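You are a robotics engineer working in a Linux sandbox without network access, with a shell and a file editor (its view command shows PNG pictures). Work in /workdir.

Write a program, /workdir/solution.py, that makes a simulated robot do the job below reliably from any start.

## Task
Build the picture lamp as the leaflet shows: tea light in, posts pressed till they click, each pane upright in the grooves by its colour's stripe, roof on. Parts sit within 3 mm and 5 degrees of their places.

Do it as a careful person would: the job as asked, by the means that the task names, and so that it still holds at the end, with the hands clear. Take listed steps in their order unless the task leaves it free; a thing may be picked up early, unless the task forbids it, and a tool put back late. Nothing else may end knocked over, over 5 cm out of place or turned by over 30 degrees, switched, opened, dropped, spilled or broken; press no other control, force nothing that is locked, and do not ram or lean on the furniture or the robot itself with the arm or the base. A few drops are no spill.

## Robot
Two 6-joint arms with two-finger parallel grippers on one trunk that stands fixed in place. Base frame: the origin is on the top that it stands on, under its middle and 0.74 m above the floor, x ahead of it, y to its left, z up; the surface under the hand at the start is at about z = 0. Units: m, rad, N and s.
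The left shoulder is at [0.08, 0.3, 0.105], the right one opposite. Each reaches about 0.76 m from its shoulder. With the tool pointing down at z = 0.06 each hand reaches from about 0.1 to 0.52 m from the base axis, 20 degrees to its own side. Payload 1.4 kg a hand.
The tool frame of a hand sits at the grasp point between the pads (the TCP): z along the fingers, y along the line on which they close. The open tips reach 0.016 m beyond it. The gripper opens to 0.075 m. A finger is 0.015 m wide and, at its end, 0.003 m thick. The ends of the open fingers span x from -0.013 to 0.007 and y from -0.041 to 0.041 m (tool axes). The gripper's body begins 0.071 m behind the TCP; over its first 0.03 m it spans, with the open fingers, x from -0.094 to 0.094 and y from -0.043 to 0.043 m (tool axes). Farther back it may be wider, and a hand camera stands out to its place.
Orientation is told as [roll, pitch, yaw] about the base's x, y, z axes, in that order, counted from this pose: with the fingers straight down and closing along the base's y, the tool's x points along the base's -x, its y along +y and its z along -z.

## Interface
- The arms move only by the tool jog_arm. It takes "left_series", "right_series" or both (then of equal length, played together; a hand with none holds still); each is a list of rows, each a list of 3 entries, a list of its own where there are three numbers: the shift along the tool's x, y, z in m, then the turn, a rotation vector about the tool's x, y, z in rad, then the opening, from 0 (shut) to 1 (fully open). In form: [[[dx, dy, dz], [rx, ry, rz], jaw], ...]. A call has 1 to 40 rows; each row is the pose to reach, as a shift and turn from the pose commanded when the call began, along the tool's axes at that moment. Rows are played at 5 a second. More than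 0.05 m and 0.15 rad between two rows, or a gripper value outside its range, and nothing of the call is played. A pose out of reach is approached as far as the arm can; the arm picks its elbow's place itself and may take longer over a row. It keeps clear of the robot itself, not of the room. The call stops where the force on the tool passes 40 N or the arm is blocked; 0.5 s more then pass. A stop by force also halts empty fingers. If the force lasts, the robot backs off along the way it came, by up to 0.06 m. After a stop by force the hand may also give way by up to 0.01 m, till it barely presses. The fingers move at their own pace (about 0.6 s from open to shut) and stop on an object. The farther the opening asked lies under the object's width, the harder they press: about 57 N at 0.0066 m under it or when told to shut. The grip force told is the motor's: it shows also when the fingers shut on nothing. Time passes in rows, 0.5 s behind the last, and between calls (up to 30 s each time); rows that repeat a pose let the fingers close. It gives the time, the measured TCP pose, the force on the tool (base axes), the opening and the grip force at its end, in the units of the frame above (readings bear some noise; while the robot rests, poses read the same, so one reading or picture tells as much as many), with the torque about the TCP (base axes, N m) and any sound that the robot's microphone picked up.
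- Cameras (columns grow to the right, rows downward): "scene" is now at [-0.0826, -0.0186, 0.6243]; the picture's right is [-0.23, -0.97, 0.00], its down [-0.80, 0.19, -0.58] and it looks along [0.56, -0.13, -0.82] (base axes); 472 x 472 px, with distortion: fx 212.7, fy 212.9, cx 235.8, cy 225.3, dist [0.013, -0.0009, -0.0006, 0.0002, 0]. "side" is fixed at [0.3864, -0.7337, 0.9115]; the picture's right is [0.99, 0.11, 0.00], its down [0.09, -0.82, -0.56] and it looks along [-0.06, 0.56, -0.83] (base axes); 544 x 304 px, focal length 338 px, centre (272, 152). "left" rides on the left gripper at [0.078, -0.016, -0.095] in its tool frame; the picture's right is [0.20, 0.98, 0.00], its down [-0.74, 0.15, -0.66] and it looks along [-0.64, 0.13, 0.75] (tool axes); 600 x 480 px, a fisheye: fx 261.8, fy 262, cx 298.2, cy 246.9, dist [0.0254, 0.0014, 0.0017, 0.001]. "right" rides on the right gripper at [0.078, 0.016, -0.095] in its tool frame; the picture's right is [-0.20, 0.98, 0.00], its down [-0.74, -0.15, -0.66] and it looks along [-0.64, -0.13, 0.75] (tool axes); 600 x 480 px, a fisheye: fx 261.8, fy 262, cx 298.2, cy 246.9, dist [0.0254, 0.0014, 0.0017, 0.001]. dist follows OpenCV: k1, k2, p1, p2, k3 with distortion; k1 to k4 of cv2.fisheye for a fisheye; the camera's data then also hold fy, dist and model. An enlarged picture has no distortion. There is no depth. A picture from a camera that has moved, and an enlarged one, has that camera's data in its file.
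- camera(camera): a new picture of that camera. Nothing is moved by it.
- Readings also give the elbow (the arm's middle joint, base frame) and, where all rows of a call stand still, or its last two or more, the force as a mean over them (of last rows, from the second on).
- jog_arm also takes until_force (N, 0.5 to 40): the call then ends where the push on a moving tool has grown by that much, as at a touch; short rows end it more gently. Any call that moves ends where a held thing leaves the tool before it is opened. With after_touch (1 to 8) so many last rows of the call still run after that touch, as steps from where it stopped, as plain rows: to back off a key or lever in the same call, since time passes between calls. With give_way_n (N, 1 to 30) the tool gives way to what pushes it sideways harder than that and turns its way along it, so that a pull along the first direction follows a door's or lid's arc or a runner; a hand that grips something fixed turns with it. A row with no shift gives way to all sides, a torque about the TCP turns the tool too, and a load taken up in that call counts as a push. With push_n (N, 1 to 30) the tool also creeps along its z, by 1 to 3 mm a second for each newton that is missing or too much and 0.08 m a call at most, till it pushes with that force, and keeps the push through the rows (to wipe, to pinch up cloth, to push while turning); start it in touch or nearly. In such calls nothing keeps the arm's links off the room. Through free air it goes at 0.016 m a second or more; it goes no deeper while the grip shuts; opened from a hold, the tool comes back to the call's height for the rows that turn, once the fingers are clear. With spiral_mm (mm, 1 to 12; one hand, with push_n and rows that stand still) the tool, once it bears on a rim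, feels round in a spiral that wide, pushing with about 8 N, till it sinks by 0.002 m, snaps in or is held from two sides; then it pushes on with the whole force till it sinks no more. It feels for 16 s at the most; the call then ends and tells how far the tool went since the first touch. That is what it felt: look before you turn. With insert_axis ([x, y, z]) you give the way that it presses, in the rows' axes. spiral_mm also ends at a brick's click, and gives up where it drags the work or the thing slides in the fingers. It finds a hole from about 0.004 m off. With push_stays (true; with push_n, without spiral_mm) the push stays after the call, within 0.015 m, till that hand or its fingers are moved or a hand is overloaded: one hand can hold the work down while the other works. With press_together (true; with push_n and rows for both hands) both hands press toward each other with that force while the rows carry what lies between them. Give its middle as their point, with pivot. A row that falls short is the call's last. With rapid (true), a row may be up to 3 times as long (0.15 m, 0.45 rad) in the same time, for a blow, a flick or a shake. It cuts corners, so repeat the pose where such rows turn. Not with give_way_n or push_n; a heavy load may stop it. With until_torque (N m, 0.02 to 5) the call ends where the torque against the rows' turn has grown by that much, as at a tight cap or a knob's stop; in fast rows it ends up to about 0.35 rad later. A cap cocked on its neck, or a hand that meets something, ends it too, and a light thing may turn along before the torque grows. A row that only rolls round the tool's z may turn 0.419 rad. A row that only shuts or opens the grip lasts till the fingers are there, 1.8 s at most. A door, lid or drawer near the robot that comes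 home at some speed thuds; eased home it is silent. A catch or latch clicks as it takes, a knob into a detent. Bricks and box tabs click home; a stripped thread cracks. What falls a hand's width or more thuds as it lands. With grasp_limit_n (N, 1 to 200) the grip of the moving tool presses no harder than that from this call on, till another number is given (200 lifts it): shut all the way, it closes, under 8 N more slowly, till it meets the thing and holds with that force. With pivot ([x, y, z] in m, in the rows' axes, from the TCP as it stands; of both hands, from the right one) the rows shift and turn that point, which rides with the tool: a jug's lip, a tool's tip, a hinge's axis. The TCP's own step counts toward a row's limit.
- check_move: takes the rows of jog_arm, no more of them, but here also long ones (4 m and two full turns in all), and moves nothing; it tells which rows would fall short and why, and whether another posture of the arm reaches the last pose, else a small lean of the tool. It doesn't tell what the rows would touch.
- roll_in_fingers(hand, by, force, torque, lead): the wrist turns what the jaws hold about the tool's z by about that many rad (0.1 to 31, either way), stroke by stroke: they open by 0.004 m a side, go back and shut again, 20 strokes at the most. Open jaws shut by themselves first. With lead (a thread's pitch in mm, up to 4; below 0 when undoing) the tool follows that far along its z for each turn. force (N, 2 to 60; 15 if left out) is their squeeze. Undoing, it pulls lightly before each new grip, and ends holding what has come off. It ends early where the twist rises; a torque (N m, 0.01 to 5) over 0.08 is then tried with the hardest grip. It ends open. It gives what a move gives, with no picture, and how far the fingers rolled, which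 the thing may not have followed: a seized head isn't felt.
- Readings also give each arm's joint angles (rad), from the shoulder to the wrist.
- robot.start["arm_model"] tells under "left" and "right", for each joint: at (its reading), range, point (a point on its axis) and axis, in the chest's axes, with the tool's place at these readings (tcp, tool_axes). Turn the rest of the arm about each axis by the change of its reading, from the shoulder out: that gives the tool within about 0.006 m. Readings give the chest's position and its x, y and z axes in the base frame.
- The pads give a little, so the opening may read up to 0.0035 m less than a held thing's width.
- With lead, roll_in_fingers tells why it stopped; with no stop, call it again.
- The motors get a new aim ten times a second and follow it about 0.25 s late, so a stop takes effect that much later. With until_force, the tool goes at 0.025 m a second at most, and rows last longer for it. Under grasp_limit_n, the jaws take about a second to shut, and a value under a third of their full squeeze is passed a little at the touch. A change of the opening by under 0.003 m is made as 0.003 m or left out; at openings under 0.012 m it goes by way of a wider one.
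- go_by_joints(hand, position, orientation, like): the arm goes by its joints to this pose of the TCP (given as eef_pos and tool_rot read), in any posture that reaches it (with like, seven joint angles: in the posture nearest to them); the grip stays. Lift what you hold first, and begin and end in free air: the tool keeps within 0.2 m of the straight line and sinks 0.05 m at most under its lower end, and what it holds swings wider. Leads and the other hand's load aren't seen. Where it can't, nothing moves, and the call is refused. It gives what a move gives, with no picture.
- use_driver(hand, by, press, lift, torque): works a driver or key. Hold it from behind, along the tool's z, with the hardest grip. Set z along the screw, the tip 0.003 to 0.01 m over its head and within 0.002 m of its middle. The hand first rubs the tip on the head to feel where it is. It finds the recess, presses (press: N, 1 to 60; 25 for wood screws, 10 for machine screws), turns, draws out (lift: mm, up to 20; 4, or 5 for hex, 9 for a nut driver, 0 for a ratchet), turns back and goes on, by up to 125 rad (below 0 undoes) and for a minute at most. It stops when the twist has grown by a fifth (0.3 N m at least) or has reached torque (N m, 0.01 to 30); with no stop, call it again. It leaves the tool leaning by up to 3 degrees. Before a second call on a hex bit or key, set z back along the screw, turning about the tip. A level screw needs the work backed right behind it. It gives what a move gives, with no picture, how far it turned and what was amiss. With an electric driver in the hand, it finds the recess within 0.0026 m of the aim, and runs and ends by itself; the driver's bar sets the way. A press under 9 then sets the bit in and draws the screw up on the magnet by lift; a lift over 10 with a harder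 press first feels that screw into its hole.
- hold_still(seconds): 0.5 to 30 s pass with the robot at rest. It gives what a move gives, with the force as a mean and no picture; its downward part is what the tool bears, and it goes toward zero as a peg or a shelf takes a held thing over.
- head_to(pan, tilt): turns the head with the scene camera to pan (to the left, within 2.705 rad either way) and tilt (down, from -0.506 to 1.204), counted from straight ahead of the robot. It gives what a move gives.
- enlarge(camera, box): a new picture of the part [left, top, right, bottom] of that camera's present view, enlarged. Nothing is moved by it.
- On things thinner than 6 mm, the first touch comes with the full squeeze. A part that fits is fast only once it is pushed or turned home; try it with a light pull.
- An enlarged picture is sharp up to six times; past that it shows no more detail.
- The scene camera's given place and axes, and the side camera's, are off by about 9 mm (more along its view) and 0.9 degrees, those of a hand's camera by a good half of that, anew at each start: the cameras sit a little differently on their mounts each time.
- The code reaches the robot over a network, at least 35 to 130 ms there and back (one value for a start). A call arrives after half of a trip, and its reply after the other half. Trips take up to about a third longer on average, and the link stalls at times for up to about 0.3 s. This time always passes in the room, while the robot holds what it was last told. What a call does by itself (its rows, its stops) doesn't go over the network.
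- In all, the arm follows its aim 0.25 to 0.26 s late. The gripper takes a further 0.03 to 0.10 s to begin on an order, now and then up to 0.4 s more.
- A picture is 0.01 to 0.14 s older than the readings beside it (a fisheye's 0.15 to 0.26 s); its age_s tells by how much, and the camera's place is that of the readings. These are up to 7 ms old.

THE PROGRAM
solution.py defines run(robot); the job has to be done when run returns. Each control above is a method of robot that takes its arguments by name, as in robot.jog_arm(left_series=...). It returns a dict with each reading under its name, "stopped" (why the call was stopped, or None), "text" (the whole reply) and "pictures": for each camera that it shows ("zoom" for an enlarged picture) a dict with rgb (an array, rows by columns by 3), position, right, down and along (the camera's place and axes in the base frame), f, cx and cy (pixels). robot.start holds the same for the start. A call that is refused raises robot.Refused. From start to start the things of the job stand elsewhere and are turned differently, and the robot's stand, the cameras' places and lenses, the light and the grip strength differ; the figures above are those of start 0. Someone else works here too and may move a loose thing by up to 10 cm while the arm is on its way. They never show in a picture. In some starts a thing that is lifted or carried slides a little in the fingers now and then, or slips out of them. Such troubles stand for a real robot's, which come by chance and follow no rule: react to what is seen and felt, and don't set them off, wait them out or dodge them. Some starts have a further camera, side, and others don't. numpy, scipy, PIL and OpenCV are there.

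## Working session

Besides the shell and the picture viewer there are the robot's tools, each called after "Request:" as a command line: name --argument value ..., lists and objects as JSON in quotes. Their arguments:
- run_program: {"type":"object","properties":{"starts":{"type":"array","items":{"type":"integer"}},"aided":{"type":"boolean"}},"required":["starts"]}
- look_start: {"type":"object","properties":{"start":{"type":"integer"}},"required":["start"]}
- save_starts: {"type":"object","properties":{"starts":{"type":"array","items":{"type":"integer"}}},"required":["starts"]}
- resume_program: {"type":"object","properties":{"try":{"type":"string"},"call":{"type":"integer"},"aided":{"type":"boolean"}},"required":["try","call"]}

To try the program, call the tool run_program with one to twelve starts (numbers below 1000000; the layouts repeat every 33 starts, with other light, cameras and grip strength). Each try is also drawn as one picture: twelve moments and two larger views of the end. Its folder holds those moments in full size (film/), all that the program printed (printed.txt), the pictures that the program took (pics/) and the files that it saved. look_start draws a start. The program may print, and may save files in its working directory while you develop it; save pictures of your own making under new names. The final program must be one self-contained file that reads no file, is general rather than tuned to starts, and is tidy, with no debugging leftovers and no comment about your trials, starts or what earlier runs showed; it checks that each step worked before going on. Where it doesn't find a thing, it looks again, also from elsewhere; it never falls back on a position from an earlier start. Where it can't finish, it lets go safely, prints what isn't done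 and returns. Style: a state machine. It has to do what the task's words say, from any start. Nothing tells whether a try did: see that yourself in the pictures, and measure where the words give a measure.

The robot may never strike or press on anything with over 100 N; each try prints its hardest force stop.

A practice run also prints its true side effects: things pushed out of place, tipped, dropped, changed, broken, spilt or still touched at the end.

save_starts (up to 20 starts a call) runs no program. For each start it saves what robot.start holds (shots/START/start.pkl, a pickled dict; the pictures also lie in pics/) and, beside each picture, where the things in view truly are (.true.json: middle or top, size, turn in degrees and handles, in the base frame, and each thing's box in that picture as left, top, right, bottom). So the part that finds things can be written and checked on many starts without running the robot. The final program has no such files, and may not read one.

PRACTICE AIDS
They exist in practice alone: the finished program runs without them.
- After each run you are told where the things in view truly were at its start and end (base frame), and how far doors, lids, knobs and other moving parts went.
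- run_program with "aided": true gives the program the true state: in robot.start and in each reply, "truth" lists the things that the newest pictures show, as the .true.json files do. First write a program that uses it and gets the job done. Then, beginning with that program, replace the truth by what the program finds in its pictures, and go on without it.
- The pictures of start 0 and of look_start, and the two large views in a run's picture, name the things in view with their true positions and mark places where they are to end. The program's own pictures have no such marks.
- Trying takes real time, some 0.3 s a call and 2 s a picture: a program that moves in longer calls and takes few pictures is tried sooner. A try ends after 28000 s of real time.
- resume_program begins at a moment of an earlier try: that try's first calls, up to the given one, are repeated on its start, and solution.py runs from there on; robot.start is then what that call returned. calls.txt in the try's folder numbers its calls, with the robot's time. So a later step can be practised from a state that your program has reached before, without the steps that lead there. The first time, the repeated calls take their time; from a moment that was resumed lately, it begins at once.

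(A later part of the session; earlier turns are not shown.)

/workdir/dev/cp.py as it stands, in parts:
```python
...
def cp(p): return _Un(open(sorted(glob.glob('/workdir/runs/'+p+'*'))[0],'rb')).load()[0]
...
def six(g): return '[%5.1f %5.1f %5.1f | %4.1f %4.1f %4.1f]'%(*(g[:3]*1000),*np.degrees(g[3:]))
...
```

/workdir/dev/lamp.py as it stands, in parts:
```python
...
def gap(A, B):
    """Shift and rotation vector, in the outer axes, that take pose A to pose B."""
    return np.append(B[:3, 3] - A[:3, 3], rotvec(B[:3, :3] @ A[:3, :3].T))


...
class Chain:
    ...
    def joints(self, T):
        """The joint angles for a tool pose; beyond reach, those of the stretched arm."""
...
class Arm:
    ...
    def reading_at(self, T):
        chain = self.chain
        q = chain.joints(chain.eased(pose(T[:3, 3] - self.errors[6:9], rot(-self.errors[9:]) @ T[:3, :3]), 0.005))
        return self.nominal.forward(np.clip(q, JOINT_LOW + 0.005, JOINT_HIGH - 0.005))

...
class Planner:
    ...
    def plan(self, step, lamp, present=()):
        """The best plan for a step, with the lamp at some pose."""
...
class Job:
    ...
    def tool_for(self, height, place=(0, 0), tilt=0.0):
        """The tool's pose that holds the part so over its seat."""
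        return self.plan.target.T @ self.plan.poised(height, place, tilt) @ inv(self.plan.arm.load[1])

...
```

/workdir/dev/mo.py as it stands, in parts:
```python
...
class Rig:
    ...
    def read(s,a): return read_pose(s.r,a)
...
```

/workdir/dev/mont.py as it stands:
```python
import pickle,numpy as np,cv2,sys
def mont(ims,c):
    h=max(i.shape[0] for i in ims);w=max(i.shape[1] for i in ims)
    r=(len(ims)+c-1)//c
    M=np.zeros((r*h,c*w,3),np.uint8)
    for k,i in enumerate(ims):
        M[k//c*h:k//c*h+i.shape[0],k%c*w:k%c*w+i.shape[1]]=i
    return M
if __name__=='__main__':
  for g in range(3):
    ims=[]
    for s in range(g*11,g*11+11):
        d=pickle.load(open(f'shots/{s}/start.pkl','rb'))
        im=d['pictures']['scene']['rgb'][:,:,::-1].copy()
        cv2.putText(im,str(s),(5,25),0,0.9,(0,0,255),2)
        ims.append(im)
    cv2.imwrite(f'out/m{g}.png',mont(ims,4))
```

```bash
cd /workdir && for s in 99 113; do echo "--- $s"; grep -v "  fit\|  kf" runs/029_start$s/trace.txt | cut -c1-200 | awk '{ if ($2>="c222" && $2<="c262") print }' | head -50; done; grep -h "part base" runs/029_*/trace.txt
```

```text
--- 99
  238 c224 watch [-1.2  0.2  7.8] rot [ 0.1  0.  -0.2] F [ 2.6 -0.6  2.6] lag [ 0.5  0.  -0.2] inhand [ -0.4   0.4  -0.3 | -0.3 -0.1 -0.1] open 15.1
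  241 c228 watch [-0.5 -0.3  5.3] rot [ 0.1  0.2 -0.3] F [-2.2  0.   0.2] lag [0.6 0.3 0.6] inhand [ -0.4   0.3  -0.3 | -0.3 -0.1 -0.1] open 15.1
  245 c232 watch [-0.8 -0.3  3.5] rot [ 0.1  0.2 -0.4] F [ 1.8 -0.5  1.5] lag [ 0.6  0.2 -0.1] inhand [ -0.4   0.3  -0.3 | -0.3 -0.1 -0.1] open 15.1
  245 c232 == lower
  247 c235 watch [-0.4 -0.4  1.5] rot [ 0.1 -0.  -0.4] F [ 0.7 -0.1  8.4] lag [ 0.5  0.8 -1.1] inhand [ -0.3   0.2  -0.3 | -0.2 -0.1 -0.2] open 15.1
  247 c235 == press_home
  250 c237    jog right 3 {} F [2.6, 0.6, 12.4] open 0.0151 {'heard': 'snap'}
  251 c238 == release
  252 c239    jog right 1 {'grasp_limit_n': 200} F [-2.4, 0.3, -0.3] open 0.0362 {}
  254 c240 == inspect
  256 c243 part base post 3 0.79 [ -1.6   0.1   3.7 | -0.3 -1.3 -1.7]
  258 c246 part base post 3 0.72 [ -1.2   0.0   2.9 | -0.3 -1.5 -1.7]
  261 c249 part base post 3 0.80 [ -1.6   0.1   4.2 | -0.3 -1.2 -1.6]
  261 c249 !! SETBACK Setback('the post 3 does not sit right')
  261 c249 == reach post 3 right tilt 20 z 94 cost 0.17
  266 c254 part base post 3 0.70 [ -0.7   0.1  -0.4 |  0.2  1.5  1.4]
  266 c254 == grasp
  269 c255    jog right 7 {'until_force': 22} F [-0.4, -0.1, 2.1] open 0.0362 {}
  271 c257    jog right 1 {'grasp_limit_n': 200} F [-3.6, -1.7, 0.4] open 0.0151 {}
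  271 c258 == withdraw
  273 c261 watch [-2.4  0.2  3.8] rot [0.4 0.1 0. ] F [ -1.5   0.6 -15.9] lag [6.3 1.8 6.1] inhand [  0.4  -0.3  -0.5 |  0.2  0.3 -0.1] open 15.1
  273 c261 == line_up
--- 113
  242 c224 watch [0.1 0.3 4.5] rot [ 0.2 -0.4 -0.1] F [-0.6  0.3  1.3] lag [0.9 0.6 1.3] inhand [  0.2  -0.3  -0.3 |  0.2  0.1  0.1] open 15.1
  246 c228 watch [0.  0.3 3.3] rot [ 0.1 -0.3 -0. ] F [-1.6 -1.2 -0.4] lag [ 0.4 -0.3  0.4] inhand [ -0.2  -0.3  -0.2 |  0.2 -0.1  0.1] open 15.1
  246 c228 == lower
  248 c231 watch [0.4 0.1 0.7] rot [ 0.1 -0.3 -0.1] F [3.7 1.  5.6] lag [ 0.3  0.2 -0.7] inhand [ -0.1  -0.3  -0.2 |  0.2 -0.1  0.1] open 15.1
  248 c231 == press_home
  251 c233    jog left 3 {} F [-3.3, 3.2, 12.5] open 0.0151 {'heard': 'snap'}
  252 c234 == release
  254 c235    jog left 1 {'grasp_limit_n': 200} F [3.3, -2.6, 2.4] open 0.0362 {}
  256 c236 == inspect
  257 c239 part base post 2 0.77 [ -0.3   1.4   3.1 | -1.2 -0.2  0.6]
  259 c242 part base post 2 0.74 [ -0.4   2.4   4.4 | -2.4 -0.4  1.6]
  262 c245 part base post 2 0.79 [ -0.4   3.1   7.0 | -1.8 -0.3  1.7]
  262 c245 !! SETBACK Setback('the post 2 does not sit right')
  262 c245 == reach post 2 left tilt 20 z 94 cost 0.13
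  267 c250 part base post 2 0.70 [ -0.1   0.5  -0.5 |  0.8  0.2  0.0]
  267 c250 == grasp
  271 c251    jog left 7 {'until_force': 22} F [-0.1, 0.6, 3.1] open 0.0362 {}
  273 c253    jog left 1 {'grasp_limit_n': 200} F [-2.7, 3.5, 0.2] open 0.0154 {}
  273 c254 == withdraw
  275 c257 watch [-1.8 -0.3  8. ] rot [ 0.9 -2.5  1.4] F [ -3.4   1.  -14.3] lag [0.7 1.  7. ] inhand [ -1.7  -0.8  -1.6 | -0.1 -1.2 -0.2] open 15.1
  275 c257 == line_up
  279 c260 watch [-2.5 -0.4  8.1] rot [ 0.7 -1.9  1.2] F [ -5.4  -1.6 -11.2] lag [ 1.1 -1.   0.2] inhand [ -1.2  -0.8  -1.8 | -0.2 -0.9 -0.3] open 15.1
   68 c053 part base tea light 0.79 [  0.9   0.4   0.5 | -0.3  0.2 -0.3]
  116 c108 part base post 1 0.81 [ -0.9  -0.1   0.4 | -0.1  0.3  0.5]
  163 c154 part base post 4 0.83 [ -0.6   0.1  -0.4 | -0.0  0.6  1.1]
  214 c211 part base post 2 0.78 [ -1.7  -0.1   3.3 |  0.2 -1.1  1.5]
  217 c214 part base post 2 0.76 [ -1.3  -0.1   3.0 |  0.4 -1.6  1.6]
  219 c217 part base post 2 0.83 [ -0.7  -0.1   1.2 |  0.0 -0.2  0.3]
  272 c269 part base post 3 0.86 [ -1.4  -0.2   1.4 | -0.1  1.1 -0.6]
  324 c318 part base red pane 0.95 [  0.4   0.9  -0.3 |  0.3 -0.2  0.1]
  372 c365 part base green pane 0.92 [ -0.5   0.9  -0.1 |  0.5  0.2  0.2]
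  442 c426 part base yellow pane 0.75 [ -0.1  -0.0  -0.3 | -0.1 -0.1  0.3]
  496 c477 part base blue pane 0.91 [ -0.6  -0.0  -0.5 |  0.2  0.3  0.3]
  536 c516 part base roof 0.89 [  0.7  -0.2   0.1 | -0.1  0.2 -0.1]
   66 c059 part base tea light 0.88 [  0.1   0.4   0.4 |  0.1  0.1 -0.6]
  117 c115 part base post 1 0.82 [ -0.9  -0.0   1.3 | -0.0  0.9 -0.0]
  161 c156 part base post 4 0.91 [ -0.2   0.0   0.8 | -0.0 -0.3 -0.2]
  203 c197 part base post 2 0.91 [  0.0  -0.2  -0.1 | -0.2 -0.0 -0.6]
   67 c055 part base tea light 0.92 [  0.4   0.1   0.5 | -0.1 -0.1 -0.2]
  115 c102 part base post 4 0.79 [  0.1   1.1   1.1 |  1.2 -0.0 -0.3]
  163 c146 part base post 3 0.83 [ -0.0   0.8   1.0 |  1.3  0.1 -0.5]
  210 c193 part base post 1 0.77 [ -0.1   1.6   3.1 | -1.0 -0.2  0.9]
  212 c196 part base post 1 0.74 [ -0.1   1.1   2.1 | -0.9 -0.2  0.5]
  257 c239 part base post 2 0.77 [ -0.3   1.4   3.1 | -1.2 -0.2  0.6]
  259 c242 part base post 2 0.74 [ -0.4   2.4   4.4 | -2.4 -0.4  1.6]
  262 c245 part base post 2 0.79 [ -0.4   3.1   7.0 | -1.8 -0.3  1.7]
  267 c250 part base post 2 0.70 [ -0.1   0.5  -0.5 |  0.8  0.2  0.0]
   72 c060 part base tea light 0.80 [ -0.9   0.0   0.4 | -0.1 -0.0 -0.3]
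  120 c112 part base post 1 0.77 [ -0.6  -0.2   1.5 |  0.1  0.6 -1.8]
  166 c156 part base post 4 0.82 [ -0.1  -0.0   0.6 | -0.0 -0.1 -0.2]
  212 c203 part base post 2 0.87 [ -0.5   0.1   0.8 | -0.0 -0.3 -0.1]
  256 c243 part base post 3 0.79 [ -1.6   0.1   3.7 | -0.3 -1.3 -1.7]
  258 c246 part base post 3 0.72 [ -1.2   0.0   2.9 | -0.3 -1.5 -1.7]
  261 c249 part base post 3 0.80 [ -1.6   0.1   4.2 | -0.3 -1.2 -1.6]
  266 c254 part base post 3 0.70 [ -0.7   0.1  -0.4 |  0.2  1.5  1.4]
```

```bash
cd /workdir && cat dev/cp.py && sed -n 230,242p runs/029_start107/calls.txt | cut -c1-400; ls runs/029_start107/cp | tail -5; cat src/a_geometry.py
```

```text
# exec this: gives cp(path) -> job (offline)
import os,sys,glob,pickle; os.environ['OMP_NUM_THREADS']='1'; os.environ['OPENBLAS_NUM_THREADS']='1'; sys.path.insert(0,'/workdir/dev')
exec(open('/workdir/dev/lamp.py').read())
np.set_printoptions(precision=2,suppress=True,linewidth=200)
class _Un(pickle.Unpickler):
    def persistent_load(s,n): return None if n=='robot' else eval(n)
    def find_class(s,m,n): return globals()[n] if n in globals() and isinstance(globals()[n],type) and 'numpy' not in m else super().find_class(m,n)
def cp(p): return _Un(open(sorted(glob.glob('/workdir/runs/'+p+'*'))[0],'rb')).load()[0]
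def raw(run,n):
    data,white=pickle.load(open(f'/workdir/runs/{run}/raw/{n:03d}.pkl','rb')); data=dict(data,rgb=cv2.imdecode(data['rgb'],1)[:,:,::-1].copy()); return Picture(data,white)
def fitrec(run,n): return pickle.load(open(f'/workdir/runs/{run}/fits/{n:03d}.pkl','rb'))
def six(g): return '[%5.1f %5.1f %5.1f | %4.1f %4.1f %4.1f]'%(*(g[:3]*1000),*np.degrees(g[3:]))
from mont import mont
def draw(pic,cam,bodies,screens=(),text=''):
    im=(np.clip(pic.rgb/1.3,0,1)**0.6*255).astype('u1')[:,:,::-1].copy()
    if bodies:
        e=Edges(bodies,cam[:3,3],screens)
        for q,o in zip(np.clip(pic.pixels(apply(inv(cam),e.points)),-1e4,1e4),e.outline): cv2.circle(im,(int(q[0]*16),int(q[1]*16)),9 if pic.model is None else 3,(255,0,255) if o else (255,255,0),-1,cv2.LINE_AA,4)
    cv2.putText(im,text,(4,14),0,0.5,(0,0,255),1); return im
def save(ims,c=3): cv2.imwrite('/workdir/out/a.png',mont(ims,c))
230 238.6 s jog_arm
231 238.6 s camera
232 238.7 s enlarge
233 240.2 s jog_arm
234 241.4 s jog_arm
235 242.6 s jog_arm
236 243.7 s jog_arm
237 244.9 s jog_arm
238 246.0 s jog_arm
239 250.1 s jog_arm
240 253.8 s jog_arm
0229_lower.pkl
0232_press_home.pkl
0238_recover.pkl
0239_survey.pkl
0240_recover.pkl
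"""Builds the picture lamp: tea light, four posts, four panes, roof.

The head camera finds the parts. Each hand camera then measures them by fitting edge models, which
also tells how far the hand truly is from its readings. A planner picks the arm and the grasp, the
part in the fingers is lined up by sight, and the last millimetre is found by feel.
"""
import collections
import dataclasses
import functools
import itertools

import cv2
import numpy as np
from scipy.spatial.transform import Rotation

MM = 0.001
UP = np.array([0.0, 0.0, 1.0])
SIDES = ("left", "right")


# ---------------------------------------------------------------- poses

def rot(vector):
    return Rotation.from_rotvec(vector).as_matrix()


def rotvec(R):
    return Rotation.from_matrix(R).as_rotvec()


def rx(a):
    c, s = np.cos(a), np.sin(a)
    return np.array([[1, 0, 0], [0, c, -s], [0, s, c]])


def ry(a):
    c, s = np.cos(a), np.sin(a)
    return np.array([[c, 0, s], [0, 1, 0], [-s, 0, c]])


def rz(a):
    c, s = np.cos(a), np.sin(a)
    return np.array([[c, -s, 0], [s, c, 0], [0, 0, 1]])


def pose(position=(0, 0, 0), R=None):
    T = np.eye(4)
    T[:3, 3] = position
    if R is not None:
        T[:3, :3] = R
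    return T


def inv(T):
    return pose(-T[:3, :3].T @ T[:3, 3], T[:3, :3].T)


def apply(T, points):
    return np.asarray(points, float) @ T[:3, :3].T + T[:3, 3]


def shifted(T, shift):
    return pose(T[:3, 3] + shift, T[:3, :3])


def twist(x, centre):
    """The motion that turns by x[3:] about centre and then shifts by x[:3]."""
    R = rot(x[3:])
    return pose(centre - R @ centre + x[:3], R)


def gap(A, B):
    """Shift and rotation vector, in the outer axes, that take pose A to pose B."""
    return np.append(B[:3, 3] - A[:3, 3], rotvec(B[:3, :3] @ A[:3, :3].T))


def heading(T):
    return np.arctan2(T[1, 0] - T[0, 1], T[0, 0] + T[1, 1])


def levelled(T):
    """The pose of a thing that stands on the table, nearest to T."""
    return pose([T[0, 3], T[1, 3], 0.0], rz(heading(T)))


def lean_of(T):
    return np.arccos(np.clip(T[2, 2], -1, 1))


def norm(v):
    return np.linalg.norm(v, axis=-1)


def unit(v):
    return v / (norm(v)[..., None] + 1e-12)


def corners(low, high):
    return np.array(list(itertools.product(*zip(low, high))), float)


# ---------------------------------------------------------------- kinematics
# Joints, the same for both arms: yaw, shoulder, elbow, wrist pitch, wrist lean, roll.

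DOWN = np.diag([-1.0, 1.0, -1.0])
SHOULDER = {"left": np.array([0.06, 0.3, 0.105]), "right": np.array([0.06, -0.3, 0.105])}
SHOULDER_AHEAD, UPPER_ARM, FOREARM, FOREARM_BEND, WRIST = 0.02, 0.264, 0.25224, 0.2402, 0.0739
WRIST_TO_TCP = np.array([0.044, 0.0, 0.1663])
JOINT_LOW = np.array([-1.9, -1.0, 0.5, -1.536, -1.536, -2.059])
JOINT_HIGH = np.array([1.9, 2.0, 3.0, 1.536, 1.536, 2.059])


def slack(q):
    """How far the joint nearest to its end is from it."""
    return np.minimum(q - JOINT_LOW, JOINT_HIGH - q).min()


class Chain:
    """An arm's links, moved by the joint angles as they are read.

    offsets: how far the joints truly are from their readings; in the posture home they only turn the tool.
    """

    def __init__(self, side, offsets=np.zeros(6), home=None):
        self.side, self.offsets, self.foot = side, offsets, SHOULDER[side]
        if home is not None:
            self.foot = self.foot + (self.forward(home - offsets) - self.forward(home))[:3, 3]

    def links(self, q):
        """Shoulder, elbow, the pose of the wrist's link and the pose of the tool."""
        q = q + self.offsets
        Z = rz(q[0])
        shoulder = self.foot + Z[:, 0] * SHOULDER_AHEAD
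        elbow = shoulder + (Z @ ry(q[1]))[:, 2] * UPPER_ARM
        wrist = pose(elbow + (Z @ ry(q[1] + q[2] - FOREARM_BEND))[:, 2] * FOREARM, Z @ ry(q[1] + q[2] + q[3]))
        R = wrist[:3, :3] @ rx(q[4]) @ rz(q[5])
        return shoulder, elbow, wrist, pose(wrist[:3, 3] + wrist[:3, 2] * WRIST + R @ WRIST_TO_TCP, R)

    def forward(self, q):
        return self.links(q)[3]

    def joints(self, T):
        """The joint angles for a tool pose; beyond reach, those of the stretched arm."""
        hub = T[:3, 3] - T[:3, :3] @ WRIST_TO_TCP - self.foot
        yaw = np.arctan2(hub[1], hub[0])
        M = rz(-yaw) @ T[:3, :3]
        pitch = (np.arctan2(M[0, 2], M[2, 2]) + np.pi / 2) % (2 * np.pi) - np.pi / 2
        x = np.hypot(hub[0], hub[1]) - SHOULDER_AHEAD - WRIST * np.sin(pitch)
        z = hub[2] - WRIST * np.cos(pitch)
        cosine = np.clip((x * x + z * z - UPPER_ARM ** 2 - FOREARM ** 2) / (2 * UPPER_ARM * FOREARM), -1, 1)
        bend = np.arccos(cosine)
        lift = np.arctan2(x, z) - np.arctan2(FOREARM * np.sin(bend), UPPER_ARM + FOREARM * cosine)
        elbow = bend + FOREARM_BEND
        return np.array([yaw, lift, elbow, pitch - lift - elbow,
                         np.arcsin(np.clip(-M[1, 2], -1, 1)), np.arctan2(M[1, 0], M[1, 1])]) - self.offsets

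    def eased(self, T, margin=0.08):
        """The pose T, drawn in as far as the reach calls for and leant outward as far as the wrist's pitch does."""
        for _ in range(200):
            q = self.joints(T)
            if q[2] < JOINT_LOW[2] + margin:
                T = shifted(T, rz(q[0])[:, 0] * -0.001)
            elif q[3] > JOINT_HIGH[3] - margin:
                T = pose(T[:3, 3], rot(rz(q[0])[:, 1] * -0.008) @ T[:3, :3])
            else:
                break
        return T


NOMINAL = {side: Chain(side) for side in SIDES}
```

```bash
cd /workdir && cat > /tmp/a.py <<'E'
exec(open('/workdir/dev/cp.py').read())
for p in ['029_start107/cp/0232','029_start107/cp/0238','029_start107/cp/0239','029_start107/cp/0240','029_start99/cp/0294','029_start99/cp/0296','029_start113/cp/0298','029_start113/cp/0300']:
    j=cp(p); a=j.plan.arm
    print(p,'q',a.posture,'cmd q',a.nominal.joints(a.command),'gap',six(gap(a.reading,a.command)),'F',a.force,'T',a.torque)
    print('    ',six(gap(a.command,a.reading_at(a.tool))), six(gap(a.command,a.reading_at(j.tool_for(0)))), 'err',np.degrees(a.errors[:6]),six(a.errors[6:]))
E
python3 /tmp/a.py
```

```text
029_start107/cp/0232 q [0.52 0.06 1.91 0.66 0.44 0.72] cmd q [0.52 0.06 1.91 0.66 0.44 0.72] gap [  0.5  -0.1  -0.8 |  0.1 -0.2 -0.3] F [0.8 0.9 5. ] T [ 0.02  0.28 -0.03]
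     [ -0.5   0.1   0.8 | -0.1  0.2  0.3] [ -0.3   0.0  -0.8 |  0.0 -0.0  0.1] err [-0.21 -0.02  0.39  0.86 -0.01 -3.36] [ -0.2  -0.7   1.1 |  0.2 -0.1 -0.1]
029_start107/cp/0238 q [0.53 0.07 1.93 0.65 0.43 0.71] cmd q [0.53 0.09 1.95 0.73 0.38 0.71] gap [-25.3  -4.6 -20.3 | -1.1  7.6  1.1] F [-3.2 -3.2 22.4] T [0.21 0.3  0.07]
     [ 25.3   4.6  20.3 |  1.1 -7.6 -1.1] [ 29.1   4.2  28.0 |  1.9 -8.6 -2.2] err [-0.21 -0.02  0.39  0.86 -0.01 -3.36] [ -0.2  -0.7   1.1 |  0.2 -0.1 -0.1]
029_start107/cp/0239 q [0.53 0.12 1.35 1.3  0.4  0.68] cmd q [0.53 0.11 1.32 1.21 0.43 0.71] gap [ 23.2   8.7  16.9 |  3.0 -7.1 -2.1] F [ -1.3  -0.6 -17. ] T [-0.39  0.48 -0.07]
     [-23.2  -8.7 -16.9 | -3.0  7.1  2.1] [  4.5   0.0 -131.0 |  0.8 -1.0 -1.1] err [-0.21 -0.02  0.39  0.86 -0.01 -3.36] [ -0.2  -0.7   1.1 |  0.2 -0.1 -0.1]
029_start107/cp/0240 q [ 0.03 -0.66  1.73  0.79  0.06 -0.02] cmd q [ 0.01 -0.6   1.6   0.6   0.   -0.  ] gap [ 22.3   3.2  77.5 |  1.5 -14.2  1.5] F [  1.    0.7 -11.8] T [-0.45  0.47 -0.01]
     [-22.3  -3.2 -77.5 | -1.5 14.2 -1.5] [ 60.5 146.9 -348.5 | 10.1 49.5 -14.9] err [-0.21 -0.02  0.39  0.86 -0.01 -3.36] [ -0.2  -0.7   1.1 |  0.2 -0.1 -0.1]
029_start99/cp/0294 q [ 0.31 -0.14  2.07  1.16  0.11 -0.17] cmd q [ 0.31 -0.11  2.11  1.2   0.11 -0.14] gap [-20.3  -3.6 -10.9 | -1.2  5.4 -1.8] F [ 8.9 -3.  32.7] T [ 1.53  0.37 -0.04]
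     [ 20.3   3.6  10.9 |  1.2 -5.4  1.8] [ 39.1  22.0  42.9 |  5.4 -11.3  2.9] err [-0.5   0.42 -0.55 -0.62 -1.36  0.22] [  0.1  -0.3 -26.1 |  8.6 -7.1 -0.8]
029_start99/cp/0296 q [ 0.01 -0.42  1.25  1.14  0.02 -0.15] cmd q [ 0.05 -0.4   1.2   0.92  0.05 -0.14] gap [ 27.5   7.0  59.5 |  0.6 -14.0  0.5] F [ -1.    0.8 -19.2] T [-0.56  0.52 -0.07]
     [-27.5  -7.0 -59.5 | -0.6 14.0 -0.5] [-62.7  54.4 -353.8 | -15.5 70.0 13.5] err [-0.5   0.42 -0.55 -0.62 -1.36  0.22] [  0.1  -0.3 -26.1 |  8.6 -7.1 -0.8]
029_start113/cp/0298 q [-0.79  0.62  0.88  1.52  0.16  0.06] cmd q [-0.79  0.62  0.87  1.52  0.15  0.06] gap [  2.8   0.8   2.3 | -0.0 -0.9  0.1] F [ 8.1 -9.2 -9. ] T [0.01 0.53 0.04]
     [ -2.8  -0.8  -2.3 |  0.0  0.9 -0.1] [  8.3  -8.6 -13.8 |  0.7  0.3  0.0] err [ 0.1   0.55 -0.28 -0.04 -1.52  1.52] [ -5.3   5.8 -33.3 | -3.9 -11.8 -0.0]
029_start113/cp/0300 q [-0.01 -0.32  1.08  1.28  0.02 -0.03] cmd q [-0.07 -0.26  0.96  1.1  -0.08  0.05] gap [ 30.7   1.8  62.3 |  5.9 -13.7  0.3] F [ 1.2 -0.3 -6. ] T [-0.66  0.54 -0.03]
     [-30.7  -1.8 -62.3 | -5.9 13.7 -0.3] [-14.3 -303.2 -343.6 | 20.6 69.0 -45.6] err [ 0.1   0.55 -0.28 -0.04 -1.52  1.52] [ -5.3   5.8 -33.3 | -3.9 -11.8 -0.0]
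```

```bash
cd /workdir; grep -h -A40 "== withdraw" runs/02[579]_*/trace.txt | grep -v "  fit\|  kf" | grep -A1 "== withdraw" | grep watch | cut -c1-110 | awk 'NR%2==0' | head -24; echo; grep -h -A12 "== carry" runs/02[79]_*/trace.txt | grep watch | sed 's/.*F \[\([^]]*\)\].*/\1/' | awk '{print $3}' | sort -n | head -5; grep -h "heard" runs/02[3-9]_*/trace.txt | sed 's/.*F \[\([^]]*\)\].*heard/\1/' | awk '{print $3,$4}' | sort -n | tr '\n' ' '; cat src/i_plans.py
```

```text
  146 c140 watch [ 1.1  1.4 20.9] rot [ 0.3  1.6 -0.7] F [ 0.2  0.2 -2. ] lag [-0.9 -0.   0.3] inhand [  6.2  
  228 c225 watch [ 0.7 -2.2 20. ] rot [-0.5  0.4  0.3] F [-1.5 -1.4 -2.5] lag [-1.  -1.   0.5] inhand [  0.9  
  260 c269 watch [-0.2 -3.  19.9] rot [-0.2  2.   0.5] F [ 1.5 -2.7 -3.9] lag [ 0.5 -1.  -0.1] inhand [  8.6  
  129 c116 watch [ 4.2 -3.3 22.3] rot [-0.5  0.8  0.4] F [-3.1 -0.9 -2.8] lag [-1.8  0.2 -0.4] inhand [  3.4  
  249 c242 watch [-2.9  0.7 19.5] rot [0.1 3.9 0.2] F [-0.2  0.7 -2.3] lag [-0.8  0.6  0.4] inhand [ 11.8   0.
  285 c283 watch [ 0.9  5.7 21.3] rot [ 1.4  3.7 -0. ] F [ 0.9  1.8 -2.3] lag [-0.7 -0.7 -0.5] inhand [ 23.9  
  254 c214 watch [ 0.  -0.9 14.1] rot [-0.3 -0.3  0.1] F [-1.6 -3.  -2.8] lag [-0.8 -0.3  1.4] inhand [ -0.9  
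  195 c193 watch [ 2.3 -0.2 14.8] rot [-0.5 -0.6  0. ] F [-1.1  1.2 -2.2] lag [-1.1  0.5  0.8] inhand [  1.1  
  308 c292 watch [0.5 0.2 0.1] rot [ 0.9 -3.1 -0.3] F [10.4  1.2 -7.3] lag [-0.9 -0.5  3.9] inhand [-13.5  -0.

-4.8
-4.7
-4.
-3.8
-3.4
5.7': 'snap'} 6.0': 'snap'} 6.5': 'snap'} 7.9': 'snap'} 8.9': 'snap'} 9.6': 'snap'} 10.4': 'snap'} 10.4': 'snap'} 10.6': 'snap'} 10.8': 'snap'} 11.3': 'snap'} 11.5': 'snap'} 11.6': 'snap'} 11.8': 'snap'} 12.4': 'snap'} 12.5': 'snap'} 13.6': 'snap'} 13.8': 'snap'} 13.9': 'snap'} 14.2': 'snap'} 15.4': 'snap'} 15.7': 'snap'} 16.8': 'snap'} 17.0': 'snap'} 17.4': 'snap'} 17.7': 'snap'} 18.0': 'snap'} 18.3': 'snap'} 18.3': 'snap'} 18.6': 'snap'} 18.6': 'snap'} 19.0': 'snap'} 19.4': 'snap'} 19.5': 'snap'} 19.5': 'snap'} 19.6': 'snap'} 20.1': 'snap'} 20.2': 'snap'} 20.3': 'snap'} 20.7': 'snap'} 21.2': 'snap'} 21.3': 'snap'} 21.5': 'snap'} 21.7': 'snap'} 22.4': 'snap'} # ---------------------------------------------------------------- choosing arm and grasp

TURNS, TURN_LEFT_OVER = np.radians(np.arange(-48, 49, 8)), np.radians(25)


def grip(tilt, height, along=0.0, yaw=0.0):
    """The tool's pose in a part's frame: from above, tilted by some degrees with the camera on the lower side."""
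    return pose(R=rz(np.radians(yaw))) @ pose(np.array([along, 0, height]) * MM, ry(-np.radians(tilt)) @ DOWN)


def backed(T, distance):
    """The tool drawn back from a grasp, halfway between its own axis and straight up."""
    return shifted(T, unit(UP - T[:3, 2]) * distance)


def turned(T, angle):
    return T @ pose(R=rz(angle))


@dataclasses.dataclass(eq=False)
class Kind:
    """How a kind of part is handled; lengths in mm.

    A part with a chamfered foot goes in upright and is wiggled on its way down. Any other goes in tilted, with
    its lowest corner where it has room. It is wiggled toward that corner and then set upright, which finds a
    tight fit from farther off than its play. Places in the opening are told as how far aside and how far
    toward the camera they lie.
    """
    grips: list     # tool poses in the part's frame, each with a cost
    turns: int      # in how many ways round it fits alike
    width: float    # the jaws on it
    opening: float  # the jaws round it
    squeeze: float  # N
    lift: float     # how far it rises to come free
    entry: float    # how far above its seat it meets the lamp
    slot: float     # how far above its place it meets its holder
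    corner: tuple   # the corner that goes in first
    tilt: float     # rad
    inset: tuple    # where it is lowered
    aim: float      # how well it has to be lined up with that place
    dip: float      # how deep the corner goes there
    wiggle: list    # the places that it is then sent to, each with how much deeper
    bite: float     # how deep the part is when it is set upright

    def ways(self, T):
        return [turned(T, 2 * np.pi * k / self.turns) for k in range(self.turns)]


LIGHT_KIND = Kind(
    grips=[(grip(tilt, 8 + np.hypot(16, 7.3) * np.cos(np.radians(abs(tilt) - 25)), -1 - tilt / 6), abs(tilt - 10) / 40)
           for tilt in (10, 20, 0, 30, 38, 45, -10, -20)],
    turns=18, width=38, opening=60, squeeze=5, lift=30, entry=RING_TOP - DECK, slot=0, corner=(0, 0),
    tilt=0, inset=(0, 0), aim=1, dip=1.5, bite=5,
    wiggle=[(2, 0, 0), (0, 2, 0.3), (-2, 0, 0.6), (0, -2, 0.9), (2, 0, 1.2), (0, 2, 1.5), (-1.5, 0, 1.8), (0, 0, 2)])
POST_KIND = Kind(
    grips=[(grip(tilt, 94), abs(tilt - 25) / 40 + (tilt > 45)) for tilt in (10, 20, 30, 37, 44, 51, 58, 0, -10)],
    turns=4, width=16, opening=36, squeeze=200, lift=40, entry=PEG, slot=15, corner=(0, 0),
    tilt=0, inset=(0, 0.5), aim=0.7, dip=2, bite=6,
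    wiggle=[(2, 0, 0), (0, 2, 0.3), (-2, 0, 0.6), (0, -2, 0.9), (2, 0, 1.2), (0, 2, 1.5), (-1.5, 0, 1.8), (0, 0, 2)])
PANE_KIND = Kind(
    grips=[(grip(tilt, height, along), abs(tilt - 30) / 50 + abs(height - 80) / 80 + abs(along) / 60)
           for tilt, height, along in [(10, 80, -10), (20, 80, 0), (30, 80, 0), (40, 80, 0), (50, 88, 0), (58, 91, 0),
                                       (20, 64, 0), (30, 64, 0), (40, 64, 0), (20, 50, 0), (45, 89, -18),
                                       (55, 90, -18), (0, 64, 18), (-15, 64, 18)]],
    turns=2, width=PANE_THICK, opening=22, squeeze=200, lift=30, entry=POST_LENGTH - PEG, slot=19,
    corner=(0, PANE_HALF), tilt=0.11, inset=(0, -1.8), aim=1.2, dip=3, bite=12,
    wiggle=[(0, 0, 0), (1, 1.5, 0), (-1, 2.5, 0.3), (0.6, 3.2, 0.8), (0, 3.2, 1.6), (0, 3, 2.5)])
ROOF_KIND = Kind(
    grips=[(grip(tilt, 54, -2, yaw), abs(tilt - 30) / 40 + abs(yaw) / 200)
           for tilt in (10, 20, 30, 40, 50) for yaw in (0, -22, 22, 45)],
    turns=4, width=2 * KNOB_RADIUS, opening=44, squeeze=200, lift=30, entry=ROOF_SEAT, slot=0,
    corner=(SKIRT_HALF, SKIRT_HALF), tilt=0.1, inset=(3, 3), aim=1.5, dip=4, bite=7,
    wiggle=[(1, 1, 0), (-1.5, 0, 0), (0, -1.5, 0.3), (-2, -2, 0.6), (-2, -2, 1)])


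@dataclasses.dataclass(eq=False)
class Step:
    """A part that the lamp needs: its seat in the lamp's frame, and the group that has it."""
    name: str
    kind: Kind
    shape: Shape
    seat: np.ndarray
    source: Group
    done: bool = False

    def stock(self):
        """The parts that would do, by name, with their poses in the source's frame."""
        if self.source.T is None:
            return {}
        if self.source.shape is self.shape:
            return {None: np.eye(4)}
        return {name: T for name, (shape, T) in self.source.parts.items() if shape is self.shape}


def undone(steps):
    return [step for step in steps if not step.done]


@dataclasses.dataclass(eq=False)
class Plan:
    """Which arm takes which part of the source with which grip, and to which seat in the target.

    turn: the way round that the part is taken. mirror: on which side of the seat the arm's shoulder is.
    """
    cost: float
    step: Step = None
    arm: Arm = None
    name: object = None
    turn: np.ndarray = None
    grip: np.ndarray = None
    seat: np.ndarray = None
    mirror: float = 1.0
    source: Group = None
    target: Group = None

    @property
    def entry(self):
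        return self.step.kind.slot if self.target is self.step.source else self.step.kind.entry

    def point(self, place):
        """A place in the opening, in the seat's frame."""
        return np.array([-place[1], self.mirror * place[0], 0.0]) * MM

    def place(self, offset):
        """The place in the opening that lies so many mm along the seat's axes."""
        return np.array([self.mirror * offset[1], -offset[0]])

    @property
    def corner(self):
        return self.point(self.step.kind.corner)

    def poised(self, height, place=(0, 0), tilt=0.0):
        """The part's pose in the lamp's frame, with its leading corner so high over a place."""
        return self.seat @ pose(self.corner + self.point(place) + UP * height * MM,
                                rot(np.cross(UP, unit(self.corner)) * tilt)) @ pose(-self.corner)


def stance_cost(chain, poses, room, hand):
    """How awkward some tool poses are: zero with the joints and the hand well clear, infinite if impossible."""
    angles = [chain.joints(T) for T in poses]
    spare = min(slack(q) for q in angles)
    if spare < 0.02:
        return np.inf
    clear = min(room.spare(chain.side, T, hand) for T in poses)
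    if clear < 1 * MM:
        return np.inf
    twisted, stretched = 0.2 * angles[0][4] ** 2 + 0.05 * angles[0][5] ** 2, max(0, 1.0 - angles[0][2])
    return 2 * max(0, 1 - spare / 0.2) ** 2 + 2 * max(0, 1 - clear / 0.008) ** 2 + twisted + stretched


def pick_cost(kind, chain, tool, room):
    poses = [tool, shifted(tool, UP * kind.lift * MM * 0.7), chain.eased(backed(tool, 0.06), 0.2)]
    return stance_cost(chain, poses, room, hand_balls(chain.side, kind.opening))


def place_cost(plan, lamp, room):
    kind, chain = plan.step.kind, plan.arm.chain
    poses = [lamp @ plan.poised(height, kind.inset, tilt) @ plan.grip for height, tilt in
             ((0, 0), (kind.entry - kind.bite, 0), (kind.entry - kind.bite, kind.tilt), (kind.entry + 10, kind.tilt))]
    return stance_cost(chain, poses + [backed(poses[0], 0.04)], room, hand_balls(chain.side, kind.opening))


def cheapest(plans):
    return min(plans, key=lambda plan: plan.cost, default=Plan(np.inf))


def seated(plan, lamp, room):
    """The plan, with the best way round to set its part into the lamp at some pose."""
    options = [dataclasses.replace(plan, seat=seat, mirror=np.copysign(1, apply(inv(lamp @ seat), SHOULDER[plan.arm.side])[1]))
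               for seat in plan.step.kind.ways(plan.step.seat)]
    return cheapest(dataclasses.replace(option, cost=plan.cost + place_cost(option, lamp, room)) for option in options)


class Planner:
    """Weighs the ways to do the steps, for the bench as it stands; failures counts what has gone wrong before."""

    def __init__(self, bench, failures):
        self.bench, self.failures = bench, failures
        self.rooms = {arm: bench.room(arm) for arm in bench.arms}
        self.pick = functools.cache(self.pick)

    def choices(self, step, grips):
        """The arms and grips for a step, the cheapest first."""
        return sorted((Plan(cost + 0.3 * (arm is not self.bench.out) + self.failures[step.name, arm, id(G)]
                            + 0.3 * self.failures[step.name, arm], step, arm, grip=G, source=step.source,
                            target=self.bench.lamp)
                       for arm in self.bench.arms for G, cost in grips), key=lambda plan: plan.cost)

    def room(self, arm, lamp, present=()):
        """The room with the lamp at some pose, and the parts of some steps counted as in it."""
        group = self.bench.lamp
        parts = [(group.shape, np.eye(4)), *group.parts.values(), *((step.shape, step.seat) for step in present)]
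        return self.bench.room(arm, group, [(shape, lamp @ T) for shape, T in parts])

    def pick(self, step, arm, grip_bytes):
        """The best way to take a part for a step with some grip."""
        kind, G = step.kind, np.frombuffer(grip_bytes).reshape(4, 4)
        return cheapest(Plan(pick_cost(kind, arm.chain, step.source.T @ T @ turn @ G, self.rooms[arm]), name=name, turn=turn)
                        for name, T in step.stock().items() for turn in kind.ways(np.eye(4)))

    def plan(self, step, lamp, present=()):
        """The best plan for a step, with the lamp at some pose."""
        kind, best = step.kind, Plan(np.inf)
        rooms = {arm: self.room(arm, lamp, present) for arm in self.bench.arms}
        for plan in self.choices(step, kind.grips):
            if plan.cost < best.cost:
                pick = self.pick(step, plan.arm, plan.grip.tobytes())
                plan.cost, plan.name, plan.turn = plan.cost + pick.cost, pick.name, pick.turn
                if plan.cost < best.cost:
                    best = cheapest([best, seated(plan, lamp, rooms[plan.arm])])
        return best

    def turning(self, posts, start, end):
        """How to take hold of a post to turn the lamp between two angles, counted from how it stands."""
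        bench, best = self.bench, Plan(np.inf)
        around = Room(bench.bodies(bench.lamp))
        for angle in np.linspace(start, end, 12)[1:]:
            rim = apply(turned(bench.lamp.T, angle), square(70, DECK / 2))
            if around.clearance(np.column_stack([rim, np.zeros(4)])) < 4 * MM:
                return best
        stances = [turned(bench.lamp.T, angle) for angle in np.linspace(start, end, 4)]
        rooms = {arm: [self.room(arm, T) for T in stances] for arm in bench.arms}
        for plan in (plan for step in posts for plan in self.choices(step, POST_KIND.grips[1:5])):
            for seat in POST_KIND.ways(plan.step.seat):
                worst = 0.0
                for T, room in zip(stances, rooms[plan.arm]):
                    if plan.cost + worst < best.cost:
                        worst = max(worst, pick_cost(POST_KIND, plan.arm.chain, T @ seat @ plan.grip, room))
                best = cheapest([best, dataclasses.replace(plan, cost=plan.cost + worst, seat=seat)])
        return best

    def arrange(self, posts, pairs, now):
        """By how much to turn the lamp now, and which panes to set then.

        The wrist cannot hold a pane upright that faces the arm squarely. So one facing pair of panes may go in
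        with the lamp turned any way, and the other pair with the lamp back near the way it stood.
        now: how far the lamp is turned from that way.
        """
        lamp, pairs = self.bench.lamp.T, sorted(pairs, key=len)
        panes, toll = pairs[0] + pairs[1], 1 + self.failures["turn"]

        @functools.cache
        def cost(pair, turn):
            return sum(self.plan(step, turned(lamp, turn - now), panes).cost for step in pairs[pair])

        @functools.cache
        def effort(start, end):
            return 0 if start == end else toll + abs(end - start) / 2 + self.turning(posts, start - now, end - now).cost

        if cost(0, now) + cost(1, now) < 0.8 * len(panes) and abs(now) < TURN_LEFT_OVER:
            return 0.0, panes
        turns = [now, *TURNS] if len(pairs[1]) == 2 else [now]
        options = sorted((cost(pair, first) + cost(1 - pair, last) + toll * (first != now) + toll * (last != first),
                          pair, first, last)
                         for pair in ((0, 1) if len(pairs[0]) == 2 else (0,))
                         for first in (turns if pairs[0] else [now]) for last in turns if abs(last) < TURN_LEFT_OVER)
        best = np.inf, 0.0, panes
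        for least, pair, first, last in options:
            if least < best[0]:
                total = cost(pair, first) + cost(1 - pair, last) + effort(now, first) + effort(first, last)
                if total < best[0]:
                    best = (total, first - now, pairs[pair]) if pairs[pair] else (total, last - now, pairs[1])
        return best[1:]
```

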